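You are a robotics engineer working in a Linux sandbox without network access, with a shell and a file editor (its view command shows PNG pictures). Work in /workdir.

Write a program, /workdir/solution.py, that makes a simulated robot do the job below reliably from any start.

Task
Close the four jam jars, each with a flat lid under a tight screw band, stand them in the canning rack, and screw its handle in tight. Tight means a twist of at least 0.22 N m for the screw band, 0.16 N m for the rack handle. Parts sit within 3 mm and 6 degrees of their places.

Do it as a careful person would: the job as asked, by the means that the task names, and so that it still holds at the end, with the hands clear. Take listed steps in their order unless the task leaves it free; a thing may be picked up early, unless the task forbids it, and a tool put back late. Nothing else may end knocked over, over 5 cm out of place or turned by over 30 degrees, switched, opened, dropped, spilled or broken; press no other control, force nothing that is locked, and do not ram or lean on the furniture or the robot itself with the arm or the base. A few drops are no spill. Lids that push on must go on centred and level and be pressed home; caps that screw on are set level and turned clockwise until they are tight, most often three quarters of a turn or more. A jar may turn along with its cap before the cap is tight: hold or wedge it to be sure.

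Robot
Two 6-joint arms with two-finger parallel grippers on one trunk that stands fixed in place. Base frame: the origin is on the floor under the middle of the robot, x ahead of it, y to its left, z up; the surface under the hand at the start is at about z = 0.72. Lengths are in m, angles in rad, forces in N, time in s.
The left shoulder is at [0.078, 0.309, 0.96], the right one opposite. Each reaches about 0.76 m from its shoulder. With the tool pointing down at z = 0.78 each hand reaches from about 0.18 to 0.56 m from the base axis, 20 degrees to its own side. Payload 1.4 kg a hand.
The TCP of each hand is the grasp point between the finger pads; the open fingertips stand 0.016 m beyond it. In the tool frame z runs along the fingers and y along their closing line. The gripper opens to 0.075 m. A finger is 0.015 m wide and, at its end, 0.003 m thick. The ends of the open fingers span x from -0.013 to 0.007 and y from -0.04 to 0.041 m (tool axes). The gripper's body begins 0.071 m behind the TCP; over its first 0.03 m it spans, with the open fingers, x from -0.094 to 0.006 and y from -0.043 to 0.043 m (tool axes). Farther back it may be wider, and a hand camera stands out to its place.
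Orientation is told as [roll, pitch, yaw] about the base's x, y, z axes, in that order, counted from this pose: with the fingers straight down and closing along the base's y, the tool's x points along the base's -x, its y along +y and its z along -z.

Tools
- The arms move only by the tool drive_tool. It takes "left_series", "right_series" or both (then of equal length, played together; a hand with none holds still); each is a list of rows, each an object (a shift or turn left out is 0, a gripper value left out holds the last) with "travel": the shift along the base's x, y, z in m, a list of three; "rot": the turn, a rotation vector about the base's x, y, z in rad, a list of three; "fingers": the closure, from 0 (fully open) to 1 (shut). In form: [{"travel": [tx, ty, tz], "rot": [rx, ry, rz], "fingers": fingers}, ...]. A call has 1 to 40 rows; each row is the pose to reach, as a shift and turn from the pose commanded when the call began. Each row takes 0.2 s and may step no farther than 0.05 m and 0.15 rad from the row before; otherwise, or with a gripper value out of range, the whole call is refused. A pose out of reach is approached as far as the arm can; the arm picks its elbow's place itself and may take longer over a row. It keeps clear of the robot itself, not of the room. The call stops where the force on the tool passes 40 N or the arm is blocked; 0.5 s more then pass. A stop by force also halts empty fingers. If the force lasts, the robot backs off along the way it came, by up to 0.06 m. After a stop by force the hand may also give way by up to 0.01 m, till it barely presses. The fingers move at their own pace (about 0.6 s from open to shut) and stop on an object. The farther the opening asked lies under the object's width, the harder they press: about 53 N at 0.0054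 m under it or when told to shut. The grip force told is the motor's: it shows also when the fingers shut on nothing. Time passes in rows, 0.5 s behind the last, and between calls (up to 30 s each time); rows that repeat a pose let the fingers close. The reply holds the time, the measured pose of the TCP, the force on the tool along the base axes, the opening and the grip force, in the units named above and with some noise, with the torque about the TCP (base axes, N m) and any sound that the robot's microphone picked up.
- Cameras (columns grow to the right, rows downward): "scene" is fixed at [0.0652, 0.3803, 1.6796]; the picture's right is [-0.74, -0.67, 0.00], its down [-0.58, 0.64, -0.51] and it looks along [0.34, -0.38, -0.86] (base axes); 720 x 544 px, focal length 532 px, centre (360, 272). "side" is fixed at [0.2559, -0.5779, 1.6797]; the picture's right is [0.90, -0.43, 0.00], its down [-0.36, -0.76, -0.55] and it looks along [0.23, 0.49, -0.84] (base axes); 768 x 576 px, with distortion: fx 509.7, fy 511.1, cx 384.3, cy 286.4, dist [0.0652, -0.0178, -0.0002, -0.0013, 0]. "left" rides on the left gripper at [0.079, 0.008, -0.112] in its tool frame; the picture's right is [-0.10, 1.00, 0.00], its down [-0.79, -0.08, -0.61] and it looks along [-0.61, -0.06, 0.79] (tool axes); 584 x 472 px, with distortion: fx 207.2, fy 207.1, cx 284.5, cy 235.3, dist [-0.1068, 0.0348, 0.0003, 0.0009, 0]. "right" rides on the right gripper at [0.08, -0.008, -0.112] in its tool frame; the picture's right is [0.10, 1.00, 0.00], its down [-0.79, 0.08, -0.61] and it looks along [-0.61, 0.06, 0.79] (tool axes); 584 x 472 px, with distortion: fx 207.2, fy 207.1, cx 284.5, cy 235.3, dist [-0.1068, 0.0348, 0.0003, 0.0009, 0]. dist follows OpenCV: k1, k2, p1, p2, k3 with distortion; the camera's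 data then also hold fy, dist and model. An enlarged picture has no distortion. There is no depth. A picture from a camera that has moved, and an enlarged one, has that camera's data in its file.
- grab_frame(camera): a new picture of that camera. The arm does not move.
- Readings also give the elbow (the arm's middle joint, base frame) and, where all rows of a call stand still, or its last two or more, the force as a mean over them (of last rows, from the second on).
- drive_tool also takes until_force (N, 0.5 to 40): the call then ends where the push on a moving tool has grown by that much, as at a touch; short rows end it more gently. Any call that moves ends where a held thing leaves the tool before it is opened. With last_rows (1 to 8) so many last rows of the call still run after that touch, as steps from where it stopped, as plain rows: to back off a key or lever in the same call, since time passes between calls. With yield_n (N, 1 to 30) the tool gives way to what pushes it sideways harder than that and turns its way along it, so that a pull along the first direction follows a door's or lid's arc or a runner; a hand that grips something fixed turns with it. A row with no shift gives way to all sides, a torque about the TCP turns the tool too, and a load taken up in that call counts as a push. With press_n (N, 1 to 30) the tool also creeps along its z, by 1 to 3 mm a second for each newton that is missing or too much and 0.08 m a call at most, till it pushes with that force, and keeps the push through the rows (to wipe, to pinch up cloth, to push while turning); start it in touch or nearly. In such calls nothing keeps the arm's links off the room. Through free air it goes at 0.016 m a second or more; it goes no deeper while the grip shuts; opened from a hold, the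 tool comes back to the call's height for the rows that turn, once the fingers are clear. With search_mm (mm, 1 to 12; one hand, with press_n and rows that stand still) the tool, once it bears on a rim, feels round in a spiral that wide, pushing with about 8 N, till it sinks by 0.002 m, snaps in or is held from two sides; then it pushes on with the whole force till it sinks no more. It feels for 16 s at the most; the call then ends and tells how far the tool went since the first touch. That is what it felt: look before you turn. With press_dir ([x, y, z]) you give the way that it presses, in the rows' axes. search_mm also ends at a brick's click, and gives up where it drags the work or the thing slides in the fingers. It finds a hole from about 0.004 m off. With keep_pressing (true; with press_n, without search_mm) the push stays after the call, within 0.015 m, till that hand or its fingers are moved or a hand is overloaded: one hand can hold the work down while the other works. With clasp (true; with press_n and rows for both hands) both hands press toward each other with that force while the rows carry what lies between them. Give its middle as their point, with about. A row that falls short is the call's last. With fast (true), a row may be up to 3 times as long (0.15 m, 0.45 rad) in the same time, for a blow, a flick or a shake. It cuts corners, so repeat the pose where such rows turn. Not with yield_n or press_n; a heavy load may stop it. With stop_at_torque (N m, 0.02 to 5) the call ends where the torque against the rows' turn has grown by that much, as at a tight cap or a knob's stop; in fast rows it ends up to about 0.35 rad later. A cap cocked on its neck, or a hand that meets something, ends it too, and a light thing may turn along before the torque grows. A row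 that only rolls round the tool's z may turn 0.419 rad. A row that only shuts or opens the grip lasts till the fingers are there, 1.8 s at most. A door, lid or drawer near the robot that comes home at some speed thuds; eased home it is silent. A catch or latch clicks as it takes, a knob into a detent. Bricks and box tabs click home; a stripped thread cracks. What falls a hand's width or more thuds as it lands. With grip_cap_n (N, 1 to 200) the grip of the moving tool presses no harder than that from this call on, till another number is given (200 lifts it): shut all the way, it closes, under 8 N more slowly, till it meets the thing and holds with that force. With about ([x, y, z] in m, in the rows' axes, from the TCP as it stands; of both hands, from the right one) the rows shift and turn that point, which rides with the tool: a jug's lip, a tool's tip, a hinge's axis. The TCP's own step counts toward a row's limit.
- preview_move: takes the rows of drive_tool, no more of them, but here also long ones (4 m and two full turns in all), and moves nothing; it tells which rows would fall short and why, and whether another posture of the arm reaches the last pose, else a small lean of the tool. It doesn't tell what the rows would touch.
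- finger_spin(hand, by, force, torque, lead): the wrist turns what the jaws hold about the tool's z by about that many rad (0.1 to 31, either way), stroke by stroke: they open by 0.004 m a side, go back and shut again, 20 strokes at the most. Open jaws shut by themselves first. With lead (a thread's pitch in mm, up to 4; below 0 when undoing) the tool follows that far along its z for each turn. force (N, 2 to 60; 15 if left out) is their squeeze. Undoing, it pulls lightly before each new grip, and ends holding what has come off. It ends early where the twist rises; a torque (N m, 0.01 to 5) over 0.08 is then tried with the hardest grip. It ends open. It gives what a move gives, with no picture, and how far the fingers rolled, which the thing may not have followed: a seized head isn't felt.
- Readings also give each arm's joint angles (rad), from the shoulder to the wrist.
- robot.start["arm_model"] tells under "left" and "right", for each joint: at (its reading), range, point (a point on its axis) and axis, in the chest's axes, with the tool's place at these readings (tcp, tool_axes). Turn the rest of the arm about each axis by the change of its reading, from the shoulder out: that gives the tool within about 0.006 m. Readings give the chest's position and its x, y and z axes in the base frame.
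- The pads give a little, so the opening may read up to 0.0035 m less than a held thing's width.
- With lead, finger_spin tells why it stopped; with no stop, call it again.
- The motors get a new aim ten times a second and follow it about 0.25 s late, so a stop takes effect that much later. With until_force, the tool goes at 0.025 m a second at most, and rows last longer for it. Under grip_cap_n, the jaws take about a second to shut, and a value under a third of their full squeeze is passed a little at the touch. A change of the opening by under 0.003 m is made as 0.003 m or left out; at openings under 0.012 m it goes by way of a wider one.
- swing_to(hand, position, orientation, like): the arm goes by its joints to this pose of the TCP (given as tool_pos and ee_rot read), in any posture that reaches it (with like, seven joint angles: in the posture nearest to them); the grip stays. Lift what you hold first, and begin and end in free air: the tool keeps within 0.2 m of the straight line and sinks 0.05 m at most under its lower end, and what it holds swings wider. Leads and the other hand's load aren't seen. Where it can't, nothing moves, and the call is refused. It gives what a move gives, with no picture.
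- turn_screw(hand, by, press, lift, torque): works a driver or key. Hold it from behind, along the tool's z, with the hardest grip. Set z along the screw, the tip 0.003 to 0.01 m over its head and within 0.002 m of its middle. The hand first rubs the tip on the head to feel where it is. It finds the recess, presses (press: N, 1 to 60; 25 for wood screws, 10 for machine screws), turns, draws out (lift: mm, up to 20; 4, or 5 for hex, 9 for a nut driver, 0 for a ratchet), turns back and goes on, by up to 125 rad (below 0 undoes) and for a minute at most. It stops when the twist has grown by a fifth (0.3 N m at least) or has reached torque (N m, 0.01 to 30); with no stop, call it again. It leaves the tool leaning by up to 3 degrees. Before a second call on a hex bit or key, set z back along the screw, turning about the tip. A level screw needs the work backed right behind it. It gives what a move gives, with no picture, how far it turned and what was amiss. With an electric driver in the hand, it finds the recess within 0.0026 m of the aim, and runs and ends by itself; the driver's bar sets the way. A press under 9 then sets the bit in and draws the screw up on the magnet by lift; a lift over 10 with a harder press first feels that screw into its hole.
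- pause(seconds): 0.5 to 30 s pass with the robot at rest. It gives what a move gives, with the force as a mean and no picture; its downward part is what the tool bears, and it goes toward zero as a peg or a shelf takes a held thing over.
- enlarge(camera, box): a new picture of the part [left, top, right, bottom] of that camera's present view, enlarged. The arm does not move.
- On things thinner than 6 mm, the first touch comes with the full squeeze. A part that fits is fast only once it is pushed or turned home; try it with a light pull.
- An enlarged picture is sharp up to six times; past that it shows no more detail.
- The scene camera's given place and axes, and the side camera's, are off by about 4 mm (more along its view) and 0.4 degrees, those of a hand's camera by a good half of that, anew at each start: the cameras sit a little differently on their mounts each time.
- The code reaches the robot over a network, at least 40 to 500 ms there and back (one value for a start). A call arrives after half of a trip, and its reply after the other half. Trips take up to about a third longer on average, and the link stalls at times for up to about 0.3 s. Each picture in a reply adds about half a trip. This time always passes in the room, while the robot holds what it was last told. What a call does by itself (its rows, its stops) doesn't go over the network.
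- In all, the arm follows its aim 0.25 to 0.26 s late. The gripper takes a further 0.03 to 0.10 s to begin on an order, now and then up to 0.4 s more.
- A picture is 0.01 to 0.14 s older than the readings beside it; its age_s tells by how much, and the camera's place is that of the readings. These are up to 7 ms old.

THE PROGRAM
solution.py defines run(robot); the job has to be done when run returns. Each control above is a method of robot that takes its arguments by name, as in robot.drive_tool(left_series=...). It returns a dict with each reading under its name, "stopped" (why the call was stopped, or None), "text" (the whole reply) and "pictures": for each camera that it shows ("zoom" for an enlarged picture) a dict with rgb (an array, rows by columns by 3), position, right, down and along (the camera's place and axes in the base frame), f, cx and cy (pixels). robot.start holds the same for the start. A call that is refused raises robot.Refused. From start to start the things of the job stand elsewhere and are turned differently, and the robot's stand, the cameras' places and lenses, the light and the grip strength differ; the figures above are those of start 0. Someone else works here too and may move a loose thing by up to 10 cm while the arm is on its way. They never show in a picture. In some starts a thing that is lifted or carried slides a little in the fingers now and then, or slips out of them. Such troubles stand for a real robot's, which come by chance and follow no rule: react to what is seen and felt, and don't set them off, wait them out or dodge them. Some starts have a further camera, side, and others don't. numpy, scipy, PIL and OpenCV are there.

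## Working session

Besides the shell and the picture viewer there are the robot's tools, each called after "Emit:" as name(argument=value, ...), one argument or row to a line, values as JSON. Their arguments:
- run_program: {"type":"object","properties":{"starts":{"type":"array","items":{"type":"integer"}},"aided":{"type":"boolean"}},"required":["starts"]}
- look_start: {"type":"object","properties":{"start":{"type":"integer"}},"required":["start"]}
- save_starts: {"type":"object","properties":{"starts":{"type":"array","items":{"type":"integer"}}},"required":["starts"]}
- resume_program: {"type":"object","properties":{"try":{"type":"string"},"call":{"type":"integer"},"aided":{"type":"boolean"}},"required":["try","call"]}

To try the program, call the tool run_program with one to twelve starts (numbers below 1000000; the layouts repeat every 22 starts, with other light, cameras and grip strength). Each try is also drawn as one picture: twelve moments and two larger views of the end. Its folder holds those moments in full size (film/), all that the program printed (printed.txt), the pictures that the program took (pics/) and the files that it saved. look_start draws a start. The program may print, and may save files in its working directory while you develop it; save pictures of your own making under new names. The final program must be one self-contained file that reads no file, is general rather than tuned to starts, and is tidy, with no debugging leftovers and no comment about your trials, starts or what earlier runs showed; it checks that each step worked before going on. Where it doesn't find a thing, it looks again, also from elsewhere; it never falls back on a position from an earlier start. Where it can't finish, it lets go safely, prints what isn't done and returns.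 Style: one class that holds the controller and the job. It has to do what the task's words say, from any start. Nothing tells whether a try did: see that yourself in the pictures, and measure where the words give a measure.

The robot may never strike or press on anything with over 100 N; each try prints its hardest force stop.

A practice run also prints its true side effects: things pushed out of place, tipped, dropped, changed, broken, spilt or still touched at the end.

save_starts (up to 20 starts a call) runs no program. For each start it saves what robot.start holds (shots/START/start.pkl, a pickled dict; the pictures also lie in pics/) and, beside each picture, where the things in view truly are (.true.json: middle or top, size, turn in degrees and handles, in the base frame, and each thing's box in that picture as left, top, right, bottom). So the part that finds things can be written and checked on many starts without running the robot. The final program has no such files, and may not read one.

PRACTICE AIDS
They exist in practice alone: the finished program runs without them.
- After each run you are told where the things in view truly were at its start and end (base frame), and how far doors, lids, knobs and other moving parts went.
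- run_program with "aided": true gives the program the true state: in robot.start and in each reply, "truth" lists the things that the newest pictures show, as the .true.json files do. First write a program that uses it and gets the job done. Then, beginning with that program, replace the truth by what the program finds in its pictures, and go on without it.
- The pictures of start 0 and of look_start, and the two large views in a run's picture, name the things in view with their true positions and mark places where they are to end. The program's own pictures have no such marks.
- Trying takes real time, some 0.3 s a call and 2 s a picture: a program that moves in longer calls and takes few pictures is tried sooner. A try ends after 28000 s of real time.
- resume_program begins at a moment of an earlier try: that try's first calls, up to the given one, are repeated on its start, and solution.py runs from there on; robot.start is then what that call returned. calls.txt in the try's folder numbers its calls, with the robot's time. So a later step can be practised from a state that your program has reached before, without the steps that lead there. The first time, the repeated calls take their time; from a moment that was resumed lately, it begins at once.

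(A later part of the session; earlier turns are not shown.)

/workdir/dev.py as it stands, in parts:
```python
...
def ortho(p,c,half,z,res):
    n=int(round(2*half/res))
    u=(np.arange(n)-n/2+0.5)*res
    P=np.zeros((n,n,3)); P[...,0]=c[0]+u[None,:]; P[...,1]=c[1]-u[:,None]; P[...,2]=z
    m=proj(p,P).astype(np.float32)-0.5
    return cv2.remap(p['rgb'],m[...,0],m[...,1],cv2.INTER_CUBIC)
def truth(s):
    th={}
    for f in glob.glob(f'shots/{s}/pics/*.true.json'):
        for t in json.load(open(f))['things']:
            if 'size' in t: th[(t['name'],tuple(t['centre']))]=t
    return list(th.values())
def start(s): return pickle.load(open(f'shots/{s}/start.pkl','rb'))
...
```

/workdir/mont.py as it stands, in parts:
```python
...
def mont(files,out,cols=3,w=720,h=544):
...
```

```bash
cd /workdir; cat ex/base.py ex/e16.py b.sh
```

```text
import pickle, time
class Ex(Canner):
    """Experiment harness with truth."""
    def call(self, control, **a):
        r = super().call(control, **a); self.last = r
        self.log.append((control, {k: v for k, v in a.items() if 'series' not in k}, r['stopped'], r['text'], [(x.joints.copy(), x.pose, x.force, x.torque, x.gap, x.command) for x in self.arms]))
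        return r
    E = []
    def settle(self, a, pose, point, within):
        n = len(self.log); f = lambda: (carry(a.pose, point)-carry(pose, point)); e0 = f(); super().settle(a, pose, point, within)
        self.E.append((within[0], len(self.log)-n, dist(e0[:2]), abs(e0[2]), dist(f()[:2]), abs(f()[2]), dist(f()/within)))
    def settled(self):
        E = np.array(self.E)
        for w in np.unique(E[:, 0]): e = E[E[:, 0] == w]; print('settle', w, len(e), 'n%.1f' % e[:, 1].mean(), (e[:, 2:6].mean(0)*1e3).round(1), 'max', (e[:, 4:6].max(0)*1e3).round(1), 'fail', (e[:, 6] > 1).sum())
    def truth(self):
        T = {}
        for c in self.fixed:
            for t in self.robot.grab_frame(camera=c)['truth']:
                if 'size' in t: T[t['name'], tuple(t['centre'])] = t
            if len(T) >= 16: break
        return list(T.values())
    def things_true(self):
        out = []
        for t in self.truth():
            k = 'board' if 'board' in t['name'] else 'rack' if 'canning' in t['name'] else [k for k in SHAPES if k in t['name']][0]
            p = np.array(t['centre']); y = np.radians(t['yaw'])
            if k == 'board': p[2] = .728; y += np.pi/2
            if k == 'rack': p[2] = RACK_Z
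            th = Thing(k, frame(p, rot(y*UP) @ rot([np.radians(t['tilt']), 0, 0]))); th.t = t; out.append(th)
        return out
    def begin(self, arms=(0, 1), true=True):
        self.log = []
        for a in self.arms: self.park(a)
        if type(self.robot).__name__ == 'Mock':
            self.things = self.things_true(); self.rack = [t for t in self.things if t.kind == 'rack'][0]; return
        self.find_rack()
        self.things = self.things_true(); rk = [t for t in self.things if t.kind == 'rack'][0]
        print('rack err', ((self.rack.place-rk.place)*1e3).round(1), round((np.degrees(rotvec(self.rack.pose[:3, :3] @ rk.pose[:3, :3].T)[2])+45) % 90-45, 1), end=' ')
        if true:
            d = (rotvec(self.rack.pose[:3, :3] @ rk.pose[:3, :3].T)[2]+np.pi/4) % (np.pi/2)-np.pi/4
            new = frame(rk.place, rot(-d*UP) @ self.rack.pose[:3, :3])
            for n in self.fixed: self.fixed[n] = new @ inverse(self.rack.pose) @ self.fixed[n]
            rk.pose = new; self.rack = rk
        for i in arms:
            a = self.arms[i]; ok = self.calibrate(a); print(a.name, ok, len(a.sightings), a.calibrate().max().round(1), end=' ')
        print()
    def save(self):
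        pickle.dump(dict(log=self.log, arms=[{k: v for k, v in a.__dict__.items() if k not in ('held', 'pinch')} for a in self.arms], fixed=self.fixed, rack=self.rack.pose), open('state.pkl', 'wb'))

class X(Ex):
    """Hooks by truth; the pictures that vision would use are recorded."""
    data = []; zooms = 0; T = None
    def look(self, source, place, size, bare=False):
        v = super().look(source, place, size, bare)
        if v is not None: v.index = self.zooms; self.zooms += 1
        return v
    def tr(self, th, kind=None, place=None):
        k = kind or th.kind; k = 'canning' if k == 'rack' else k
        return min([t for t in self.T if k in t['name'] and 'board' not in t['name']], key=lambda t: dist(t['centre'], th.place if place is None else place))
    def record(self, tag, th, arm, size=.12):
        self.T = self.truth(); t = self.tr(th); v = self.look(arm, th.place, size)
        if v: self.data.append(dict(tag=tag, kind=th.kind, stage=th.stage, index=v.index, pose=v.pose, tool=arm.pose, gap=arm.gap, held=arm.held and (arm.held.kind, arm.grip), guess=th.pose, t=t, T=self.T))
        return t
    def sight(self, th, arm):
        t = self.record('sight', th, arm, .25 if th.kind == 'rack' else .12); p = np.array(t['centre'])
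        if th.kind == 'rack':
            d = (np.radians(t['yaw'])-np.arctan2(th.pose[1, 0], th.pose[0, 0])+np.pi/4) % (np.pi/2)-np.pi/4
            th.pose = frame(np.r_[p[:2], RACK_Z], rot(d*UP) @ th.pose[:3, :3]); return
        R = th.pose[:3, :3]
        if t['tilt'] < 2: R = align(th.axis, UP) @ R
        elif th.kind == 'jar' and t['tilt'] > 80 and abs(th.axis[2]) > .3: raise Trouble('jar fell')
        th.pose = frame(p, R)
    def check_grip(self, arm):
        th = arm.held; th.pose = arm.pose @ arm.grip; t = self.record('held', th, arm); d = t['centre']-th.place
        if dist(d) > .003 or abs(np.degrees(between(th.axis, UP))-t['tilt']) > 3: print('(grip', th.kind, (d*1e3).round(), t['tilt'], ')', end=' ')
        if dist(d) > .02: raise Trouble('lost')
        arm.grip = centred(inverse(arm.pose) @ frame(t['centre'], th.pose[:3, :3]))
    def save(self):
        super().save(); pickle.dump(self.data, open('data.pkl', 'wb'))
    def inspect(self, jar, part, arm):
        t = self.record('laid', part, arm); tj = self.tr(jar); d = np.subtract(t['centre'], tj['centre'])*1e3; print(part.kind[0], *d.round().astype(int), 't%d' % t['tilt'], end='; ')
        if dist(d[:2]) > 3.5 or d[2] > 40 or t['tilt'] > 10: raise Trouble('badly laid')
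        self.things.remove(part); jar.stage += 1
    def strain(self, arm, twist, push=0.):
        n = len(self.log); P = arm.pose; T = super().strain(arm, twist, push); o = self.other(arm); ax = (arm.pose @ arm.grip)[:3, 2]
        t = self.record('strain', arm.held, o); b = self.tr(arm.held, 'band', (arm.pose @ arm.grip)[:3, 3]); j = self.tr(arm.held, place=b['centre'])
        print('strain n%d %.0fdeg T%.2f other%.2f h%.0f' % (len(self.log)-n, np.degrees(rotvec(arm.pose[:3, :3] @ P[:3, :3].T) @ ax), T, o.torque @ ax, dist(b['centre'], j['centre'])*1e3), end='; ')
        return 1. if type(self.robot).__name__ == 'Mock' else T
    def axis_of(self, th):
        t = th.t; V = [self.look(c, th.place, .2) for c in self.fixed]; R = rot(np.radians(t['tilt'])*heading(np.arange(72)*np.pi/36))
        if type(self.robot).__name__ == 'Mock':
            b = min(self.parts('board'), key=lambda b: dist(b.place, th.place)); d = unit((th.place-b.place)*[1, 1, 0]); th.pose = frame(th.place, rot(np.radians(t['tilt'])*np.cross(UP, d))); return
        P, sc = search(th.shape, np.tile(th.place, (72, 1)), R, V, [.002]*3+[.03, .03, .1]); th.pose = frame(th.place, P[:3, :3])

def run(robot):
    c = X(robot); c.begin()
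    try:
        for t in c.things:
            if t.kind in SHAPES and t.t['tilt'] > 2: c.axis_of(t)
        while c.next_step(): pass
        print(); c.settled(); print({l for e in c.log for l in e[3].split('\n') if 'sound' in l or 'heard' in l})
    except Trouble as e: print('TROUBLE', e)
    finally: c.save()
#!/bin/bash
cd /workdir; cat src/*.py ex/base.py ex/$1.py > solution.py; python3 -c "import solution"
```

```bash
cd /workdir; cat mock.py dd.py vis.py t16.py lg.py; ls; ls runs
```

```text
# kinematic stand-in for the robot: catches crashes and refused calls; no pictures
import sys,numpy as np,importlib,dev
import solution as S
class Refused(Exception): pass
class Mock:
    Refused=Refused; mock=True
    def __init__(s,n):
        s.start=dev.start(n); s.T={}
        for k in (n,n%22,n%22+22):
            if k<40:
                for t in dev.truth(k):
                    if not any(o['name']==t['name'] and S.dist(o['centre'],t['centre'])<.02 for o in s.T.values()): s.T[len(s.T)]=t
        s.arm={h:S.Arm(h,d) for h,d in(('left',1),('right',-1))}; s.P={}; s.gap={}; s.held={}; s.clock=0; s.n=0
        for h,a in s.arm.items(): a.read(s.start); s.P[h]=a.forward(a.joints); s.gap[h]=.075
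    def bend(s,h):
        f=sys._getframe(2)
        while f and 'bends' not in f.f_locals: f=f.f_back
        return f.f_locals['bends'][-1] if f else s.b.get(h,0)
    b={}
    def true(s,h): a=s.arm[h]; return a.pose_at(a.backward(s.P[h]))
    def reply(s,stopped=None):
        r=dict(stopped=stopped,text='',clock=s.clock,pictures={}); s.n+=1
        for h,P in s.P.items():
            r.update({h+'_tool_pos':P[:3,3],h+'_ee_rot':S.Rotation.from_matrix(P[:3,:3]@S.DOWN).as_euler('xyz'),h+'_finger_gap':s.gap[h],h+'_ft_force':[0.,0,0],h+'_ft_torque':[0.,0,0],h+'_gripper_force':0})
        return r
    def drive_tool(s,left_series=None,right_series=None,**o):
        for h,rows in(('left',left_series),('right',right_series)):
            if not rows: continue
            assert 1<=len(rows)<=40; P0=s.P[h]; prev=P0; a=s.arm[h]; q=a.backward(P0); s.cmd=getattr(s,'cmd',{}); C0=s.cmd.get(h,P0); prev=C0
            for r in rows:
                C=S.frame(C0[:3,3]+r.get('travel',0),S.rot(r.get('rot',[0.,0,0]))@C0[:3,:3])
                if S.dist(C[:3,3],prev[:3,3])>.05 or S.dist(S.rotvec(C[:3,:3]@prev[:3,:3].T))>.15: raise Refused('step')
                prev=C; c=a.backward(C)
                if a.room(c)<0: print('OUT OF REACH',c.round(2))
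                c=c-s.bend(h); q=np.clip(q,c-S.JOINT_DRAG,c+S.JOINT_DRAG); s.P[h]=a.forward(q); s.clock+=.2
                for t,g in s.held.get(h,[]):
                    t['centre']=S.carry(s.true(h),g).round(3); f=sys._getframe()
                    while f and 'arm' not in f.f_locals: f=f.f_back
                    A=f.f_locals['arm']
                    if A.held and A.name==h: t['tilt']=round(np.degrees(S.between((s.true(h)@A.grip)[:3,2],S.UP)))
                if 'fingers' in r:
                    g=.075*(1-r['fingers']); p=s.true(h); ts=[t for t in s.T.values() if t['size'][0]<.07 and S.dist(t['centre'],S.carry(p,[0,0,.008]))<.045]; w=max([t['size'][0] for t in ts]+[0])-.001
                    if g<w and s.gap[h]>=w: s.gap[h]=w; s.held[h]=[(t,S.carry(S.inverse(p),t['centre'])) for t in ts]
                    elif g>=w or s.gap[h]>.07:
                        s.gap[h]=g
                        for t,_ in s.held.pop(h,[]):
                            for j in s.T.values():
                                d=np.subtract(t['centre'],j['centre'])
                                if 'jam jar' in j['name'] and S.dist(d[:2])<.01 and .038<d[2]<.05: t['centre']=np.add(j['centre'],[0,0,.033 if 'lid' in t['name'] else .03])
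            s.b={**s.b,h:(lambda: s.bend(h))()}; s.cmd[h]=C; s.clock+=.5
        return s.reply()
    def pause(s,seconds): return s.reply()
    def grab_frame(s,camera): return dict(s.reply(),truth=[dict(t,centre=list(t['centre'])) for t in s.T.values()])
    def enlarge(s,camera,box):
        p=dict(s.start['pictures'][camera]); return dict(pictures={'zoom':p})
if __name__=='__main__':
    import os; os.chdir('/workdir')
    for n in sys.argv[1:]: print('== mock',n); m=Mock(int(n)); S.run(m); print('calls',m.n,'clock',round(m.clock))
from vis import *
def data(r):
    r=glob.glob('/workdir/runs/*'+r)[-1]; D=pickle.load(open(r+'/data.pkl','rb')); fs=sorted(glob.glob(r+'/pics/*_zoom.json'),key=lambda f:int(f.split('/')[-1].split('_')[0]))
    for d in D: d['f']=fs[d['index']][:-5]
    return D
def view(d,mask=True):
    v=View(load(d['f']),d['pose'])
    if mask and d.get('tool') is not None:
        for hl in hand_hulls(d['gap']): v.cover(carry(d['tool'],hl))
    return v
def near(d,k,p): return min([t for t in d['T'] if k in t['name'] and 'board' not in t['name']],key=lambda t:dist(t['centre'],p))
from dev import *
import os
from mont import mont
np.set_printoptions(precision=4,suppress=True,linewidth=170)
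open('/workdir/all.py','w').write(''.join(open(f).read() for f in sorted(glob.glob('/workdir/src/*.py')))); exec(compile(open('/workdir/all.py').read(),'/workdir/all.py','exec'),globals())
def draw(view,items,rgb=None,scale=1):
    im=np.ascontiguousarray(np.clip(view.rgb if rgb is None else rgb,0,255).astype(np.uint8)[...,::-1])
    if scale!=1: im=cv2.resize(im,None,fx=scale,fy=scale,interpolation=cv2.INTER_CUBIC)
    for it in items:
        sh,T=it[:2]; col=it[2] if len(it)>2 else (0,255,0)
        P,o,w=sh.edges(T[None,:3,3],T[None,:3,:3],view.eye); px=view.project(P[0][w[0]>0])[0]*scale
        for u in px:
            if np.abs(u).max()<1e4: cv2.circle(im,tuple(np.round((u-.5)*8).astype(int)),8,col,-1,cv2.LINE_AA,3)
    return im
def crop(im,view,P,size,scale=1):
    u,d=view.project(np.array(P)); r=int(size/2*view.f/d*scale); u=u*scale
    return cv2.getRectSubPix(im,(2*r,2*r),(float(u[0]),float(u[1])))
from dd import *
R=[r for r in sorted(glob.glob('runs/*/data.pkl')) if os.path.getsize(r)>1000]; A=[d for r in R for d in data(r.split('/')[1])]
import collections; print(collections.Counter((d['tag'],d['kind'],d['stage'],d['held'] and d['held'][0]) for d in A))
ims=[]
def show(d,k):
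    v=view(d); t=d['t']; P=frame(t['centre'],np.eye(3) if t['tilt']<3 else d['guess'][:3,:3]); ims.append(crop(draw(v,[(SHAPES[k],P)]),v,P[:3,3],.1))
J=[d for d in A if d['kind']=='jar' and d['stage']==0]
for d in J[:7]+J[9:14]: show(d,'jar')
mont(ims,'v/m.png',4,400,400)
import pickle,sys,glob,numpy as np
np.set_printoptions(precision=1,suppress=True,linewidth=190)
r=glob.glob('runs/*'+sys.argv[1])[-1]; L=pickle.load(open(f'{r}/state.pkl','rb'))['log']; i=int(sys.argv[2])
for k in range(len(L))[int(sys.argv[3]):int(sys.argv[4]) if len(sys.argv)>4 else None]:
    q,P,F,T,g,C=L[k][4][i]
    extra=[l for l in L[k][3].split('\n') if not l.startswith(('left_','right','chest','clock','left joints'))]
    print(k,L[k][3].split('\n')[0][7:],P[:3,3]*1e3,'g%.1f'%(g*1e3),F,' '.join(extra)[:100])
K.pkl
all.py
b.sh
body.pkl
cal.pkl
data.pkl
dd.py
dev.py
ex
lab.pkl
lab.py
lab2.py
lg.py
mock.py
mont.py
off.py
pics
pp.pkl
runs
shots
solution.py
src
start0
state.pkl
t1.py
t10.py
t11.py
t12.py
t13.py
t14.py
t15.py
t16.py
t2.py
t3.py
t4.py
t5.py
t6.py
t7.py
t8.py
t9.py
v
v007.pkl
vis.py
003_start0
004_start11
004_start33
005_start11
006_start11
006_start15
006_start19
007_start0
007_start12
007_start13
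007_start17
007_start21
007_start46
007_start48
007_start52
007_start58
007_start60
008_start0
008_start12
008_start17
008_start48
009_start11
009_start12
010_start11
010_start12
010_start19
011_start0
011_start10
011_start7
012_start0
012_start7
013_start0
013_start7
014_start22
014_start7
015_start22
015_start7
016_start0
016_start12
016_start7
017_start0
017_start7
018_start0
019_start0
019_start7
020_start0
020_start7
```

View /workdir/start0/pics/000_side.png

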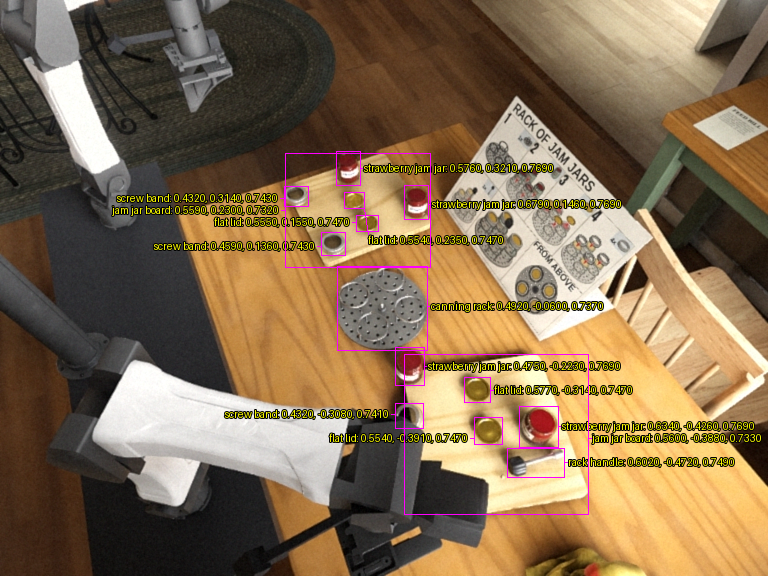

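```bash
cd /workdir; cat ex/e12.py; cat dev.py mont.py; python3 - <<'E'
import dev
for t in dev.truth(0): print({k:v for k,v in t.items() if k!='box'})
E
```

```text
def run(robot):
    c = X(robot); c.begin(arms=(1,)); a = c.arms[1]
    try:
        h = [t for t in c.things if t.kind == 'handle'][0]; c.park(a)
        c.travel(a, frame(h.place+[-.04, .02, .1], hand_turn(a.bearing(h.place), .35)))
        V = [c.look(a, h.place, .16), c.look('scene', h.place, .2)]; t = h.t
        ang = np.arange(72)*np.pi/36; R = rot(np.radians(t['tilt'])*heading(ang)); sl = [.002]*3+[.03, .03, .1]
        h.pose, sc = search(SHAPES['handle'], np.tile(h.place, (72, 1)), R, V, sl); h.pose[:3, 3] = t['centre']; print('handle', t['tilt'], t['yaw'], h.axis.round(2), round(sc, 2))
        goal = shifted(c.rack.pose, .062*UP); tl = np.radians(np.arange(-55, 56, 5))
        g, e = c.best_grip(a, h, goal, tl); print('direct', round(e, 2))
        if e <= 0:
            best = None
            for y in (-.2, -.26, -.32):
                for az in np.arange(8)*np.pi/4:
                    spot = frame([.29, y, .7335], rot(1.47*heading(az))); g, e = c.best_grip(a, h, spot, np.radians([-110, -90, -70, 70, 90, 110])); h2 = Thing('handle', spot); c.things.remove(h)
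                    e2 = c.best_grip(a, h2, goal, tl)[1]; c.things.append(h); m = min(e, e2, clearance(spot[None], np.c_[h.corners(), np.zeros(72)], [x for x in c.obstacles(h)])[0]/.01+5)
                    if best is None or m > best[0]: best = m, spot
            print('via', round(best[0], 2), best[1][:3, 2:].round(2).T.tolist()); spot = best[1]
            c.take(a, h, spot, np.radians([-110, -90, -70, 70, 90, 110])); g = c.bring(a, spot, .005); c.lower(a, g, 1); c.release(a); t = c.record('laid', h, a); print('laid', ((t['centre']-h.place)*1e3).round(), t['tilt'], t['yaw'])
            V = [c.look(a, h.place, .16)]; h.pose, sc = search(SHAPES['handle'], *scatter(h.pose, [.01, .01, .003, .05, .05, .3], 400), V, [.01, .01, .003, .05, .05, .3]); print(round(sc, 2), ((t['centre']-h.place)*1e3).round())
        c.take(a, h, goal, tl); print('tilt', round(np.degrees(between(a.grip[:3, 2], -UP))), 'gap', a.gap)
        g = c.bring(a, goal, .016, c.rack, 12)
        def st(tag):
            c.T = c.truth(); t = c.tr(h, place=c.rack.place+.06*UP); r = c.tr(c.rack)
            print(tag, ((t['centre']-np.r_[r['centre'][:2], RACK_Z])*1e3).round(), 't', t['tilt'], 'y', t['yaw'], 'r', r['yaw'], 'F%d T%.2f' % (a.force[2], a.torque[2]), 'k%.1f' % (((a.pose @ a.grip)[2, 3]-RACK_Z)*1e3))
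            h.pose = frame(t['centre'], align((a.pose @ a.grip)[:3, 2], UP) @ (a.pose @ a.grip)[:3, :3]); return t
        st('over'); c.record('over', h, a); c.lower(a, g, 3); st('down'); c.record('down', h, a)
        r = c.twist(a, c.rack.place, 1.5, 4, stop_at_torque=.25); t = st('tw %.1f %s' % r)
        for k in range(8):
            if t['tilt'] > 8: break
            by = c.regrip(a, h, np.radians(np.arange(-20, 41, 5))); r = c.twist(a, c.rack.place, by, 6, stop_at_torque=.25); t = st('tw %.1f %s' % r)
            if r[1]: break
        c.release(a); st('end'); c.settled()
        print([l for e in c.log for l in e[3].split('\n') if 'sound' in l or 'heard' in l])
    except Trouble as e: print('TROUBLE', e)
    finally: c.save()
import json,glob,pickle,cv2,numpy as np
def load(f):
    f=f.replace('.png','').replace('.json','')
    p=json.load(open(f+'.json'))
    for k in ('position','right','down','along','dist'):
        if k in p: p[k]=np.array(p[k],float)
    p['rgb']=cv2.imread(f+'.png')[...,::-1].copy()
    return p
def proj(p,P):
    d=np.asarray(P,float)-p['position']
    x=d@p['right']/(d@p['along']); y=d@p['down']/(d@p['along'])
    if 'dist' in p:
        k1,k2,p1,p2,k3=p['dist']; r2=x*x+y*y; s=1+k1*r2+k2*r2*r2+k3*r2**3
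        x,y=x*s+2*p1*x*y+p2*(r2+2*x*x), y*s+p1*(r2+2*y*y)+2*p2*x*y
    return np.stack([p['cx']+p['f']*x,p['cy']+p.get('fy',p['f'])*y],-1)
def ortho(p,c,half,z,res):
    n=int(round(2*half/res))
    u=(np.arange(n)-n/2+0.5)*res
    P=np.zeros((n,n,3)); P[...,0]=c[0]+u[None,:]; P[...,1]=c[1]-u[:,None]; P[...,2]=z
    m=proj(p,P).astype(np.float32)-0.5
    return cv2.remap(p['rgb'],m[...,0],m[...,1],cv2.INTER_CUBIC)
def truth(s):
    th={}
    for f in glob.glob(f'shots/{s}/pics/*.true.json'):
        for t in json.load(open(f))['things']:
            if 'size' in t: th[(t['name'],tuple(t['centre']))]=t
    return list(th.values())
def start(s): return pickle.load(open(f'shots/{s}/start.pkl','rb'))
def zooms(run):
    L=pickle.load(open(f'{run}/log.pkl','rb')); fs=sorted(glob.glob(f'{run}/pics/*_zoom.json'),key=lambda f:int(f.split('/')[-1].split('_')[0]))
    return [(f[:-5],e) for f,e in zip(fs,[e for e in L if e[1]=='enlarge'])]
def tagged(run):
    tags,T=pickle.load(open(f'{run}/tags.pkl','rb'))
    return [(t,f,e) for t,(f,e) in zip(tags,zooms(run))],T
RUNS=sorted(glob.glob('runs/007_*'))
def plot(x,y,w=330,h=260,title='',line=False,col=None):
    im=np.full((h,w,3),255,np.uint8); x=np.asarray(x,float); Y=np.asarray(y,float).reshape(len(x),-1)
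    a,b,c,d=x.min(),x.max()+1e-9,Y.min(),Y.max()+1e-9
    f=lambda u,v:(int(10+(u-a)/(b-a)*(w-20)),int(h-14-(v-c)/(d-c)*(h-34)))
    cv2.line(im,f(a,0),f(b,0),(200,200,200)); cv2.line(im,f(0,c),f(0,d),(200,200,200))
    for k,y in enumerate(Y.T):
        cl=[(200,0,0),(0,150,0),(0,0,220),(0,140,200),(160,0,160),(0,0,0)][k%6]
        for i,(u,v) in enumerate(zip(x,y)):
            cv2.circle(im,f(u,v),1,cl,-1)
            if line and i: cv2.line(im,f(x[i-1],y[i-1]),f(u,v),cl)
    cv2.putText(im,'%s y %.2f..%.2f'%(title,c,d),(3,12),0,.42,(0,0,0)); cv2.putText(im,'x %.2f..%.2f'%(a,b),(3,h-2),0,.42,(0,0,0))
    return im
import sys,cv2,numpy as np
def mont(files,out,cols=3,w=720,h=544):
    ims=[]
    for f in files:
        i=cv2.imread(f) if isinstance(f,str) else f
        s=min(w/i.shape[1],h/i.shape[0])
        i=cv2.resize(i,None,fx=s,fy=s,interpolation=cv2.INTER_AREA if s<1 else cv2.INTER_CUBIC)
        c=np.zeros((h,w,3),np.uint8); c[:i.shape[0],:i.shape[1]]=i[:h,:w]
        if isinstance(f,str): cv2.putText(c,f.split('/')[-1][:-4],(3,14),0,0.5,(0,255,0),1)
        ims.append(c)
    while len(ims)%cols: ims.append(np.zeros((h,w,3),np.uint8))
    cv2.imwrite(out,np.vstack([np.hstack(ims[i:i+cols]) for i in range(0,len(ims),cols)]))
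if __name__=='__main__':
    a=sys.argv[1:]
    mont(a[3:],a[0],int(a[1]),int(a[2]),int(int(a[2])*0.78))
{'name': 'canning rack', 'centre': [0.492, -0.06, 0.737], 'size': [0.196, 0.196, 0.035], 'yaw': -177.0, 'tilt': 0, 'foot_top_z': [0.72, 0.755]}
{'name': 'strawberry jam jar', 'centre': [0.679, 0.146, 0.769], 'size': [0.056, 0.056, 0.066], 'yaw': -15.0, 'tilt': 0, 'foot_top_z': [0.736, 0.802]}
{'name': 'flat lid', 'centre': [0.555, 0.155, 0.747], 'size': [0.05, 0.05, 0.004], 'yaw': -89.0, 'tilt': 0, 'foot_top_z': [0.745, 0.749]}
{'name': 'strawberry jam jar', 'centre': [0.576, 0.321, 0.769], 'size': [0.056, 0.056, 0.066], 'yaw': -4.0, 'tilt': 0, 'foot_top_z': [0.736, 0.802]}
{'name': 'flat lid', 'centre': [0.554, 0.235, 0.747], 'size': [0.05, 0.05, 0.004], 'yaw': -89.0, 'tilt': 0, 'foot_top_z': [0.745, 0.749]}
{'name': 'strawberry jam jar', 'centre': [0.634, -0.426, 0.769], 'size': [0.056, 0.056, 0.066], 'yaw': -111.0, 'tilt': 0, 'foot_top_z': [0.736, 0.802]}
{'name': 'flat lid', 'centre': [0.577, -0.314, 0.747], 'size': [0.05, 0.05, 0.004], 'yaw': -106.0, 'tilt': 0, 'foot_top_z': [0.745, 0.749]}
{'name': 'strawberry jam jar', 'centre': [0.475, -0.223, 0.769], 'size': [0.056, 0.056, 0.066], 'yaw': -42.0, 'tilt': 0, 'foot_top_z': [0.736, 0.802]}
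{'name': 'flat lid', 'centre': [0.554, -0.391, 0.747], 'size': [0.05, 0.05, 0.004], 'yaw': -106.0, 'tilt': 0, 'foot_top_z': [0.745, 0.749]}
{'name': 'screw band', 'centre': [0.459, 0.136, 0.743], 'size': [0.057, 0.057, 0.014], 'yaw': -18.0, 'tilt': 0, 'foot_top_z': [0.736, 0.75]}
{'name': 'screw band', 'centre': [0.432, 0.314, 0.743], 'size': [0.057, 0.057, 0.014], 'yaw': 22.0, 'tilt': 0, 'foot_top_z': [0.736, 0.75]}
{'name': 'screw band', 'centre': [0.442, -0.467, 0.743], 'size': [0.057, 0.057, 0.014], 'yaw': -46.0, 'tilt': 0, 'foot_top_z': [0.736, 0.75]}
{'name': 'screw band', 'centre': [0.432, -0.308, 0.741], 'size': [0.057, 0.057, 0.014], 'yaw': -45.0, 'tilt': 31, 'foot_top_z': [0.715, 0.766]}
{'name': 'rack handle', 'centre': [0.602, -0.472, 0.749], 'size': [0.032, 0.032, 0.102], 'yaw': 75.0, 'tilt': 84, 'foot_top_z': [0.722, 0.777]}
{'name': 'jam jar board', 'centre': [0.56, -0.388, 0.733], 'size': [0.27, 0.28, 0.027], 'yaw': -106.0, 'tilt': 0, 'foot_top_z': [0.72, 0.747]}
{'name': 'jam jar board', 'centre': [0.559, 0.23, 0.732], 'size': [0.27, 0.28, 0.025], 'yaw': -89.0, 'tilt': 0, 'foot_top_z': [0.72, 0.745]}
```

```bash
cd /workdir; cat > t17.py <<'E'
from vis import *
ims=[]
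for s in range(22):
    st=start(s); p=st['pictures']['scene']; c=(.5,-.1); half=.62; res=.004
    im=np.ascontiguousarray(ortho(p,c,half,.72,res)[...,::-1])
    f=lambda x,y:(int((x-c[0]+half)/res),int((c[1]+half-y)/res))
    cv2.rectangle(im,f(.29,.28),f(.37,-.46),(0,255,0),1); cv2.putText(im,str(s),(3,14),0,.5,(0,255,0),1)
    ims.append(im[:,50:270])
mont(ims,'v/m.png',8,220,310)
E
python3 t17.py
```

```text
(no output)
```

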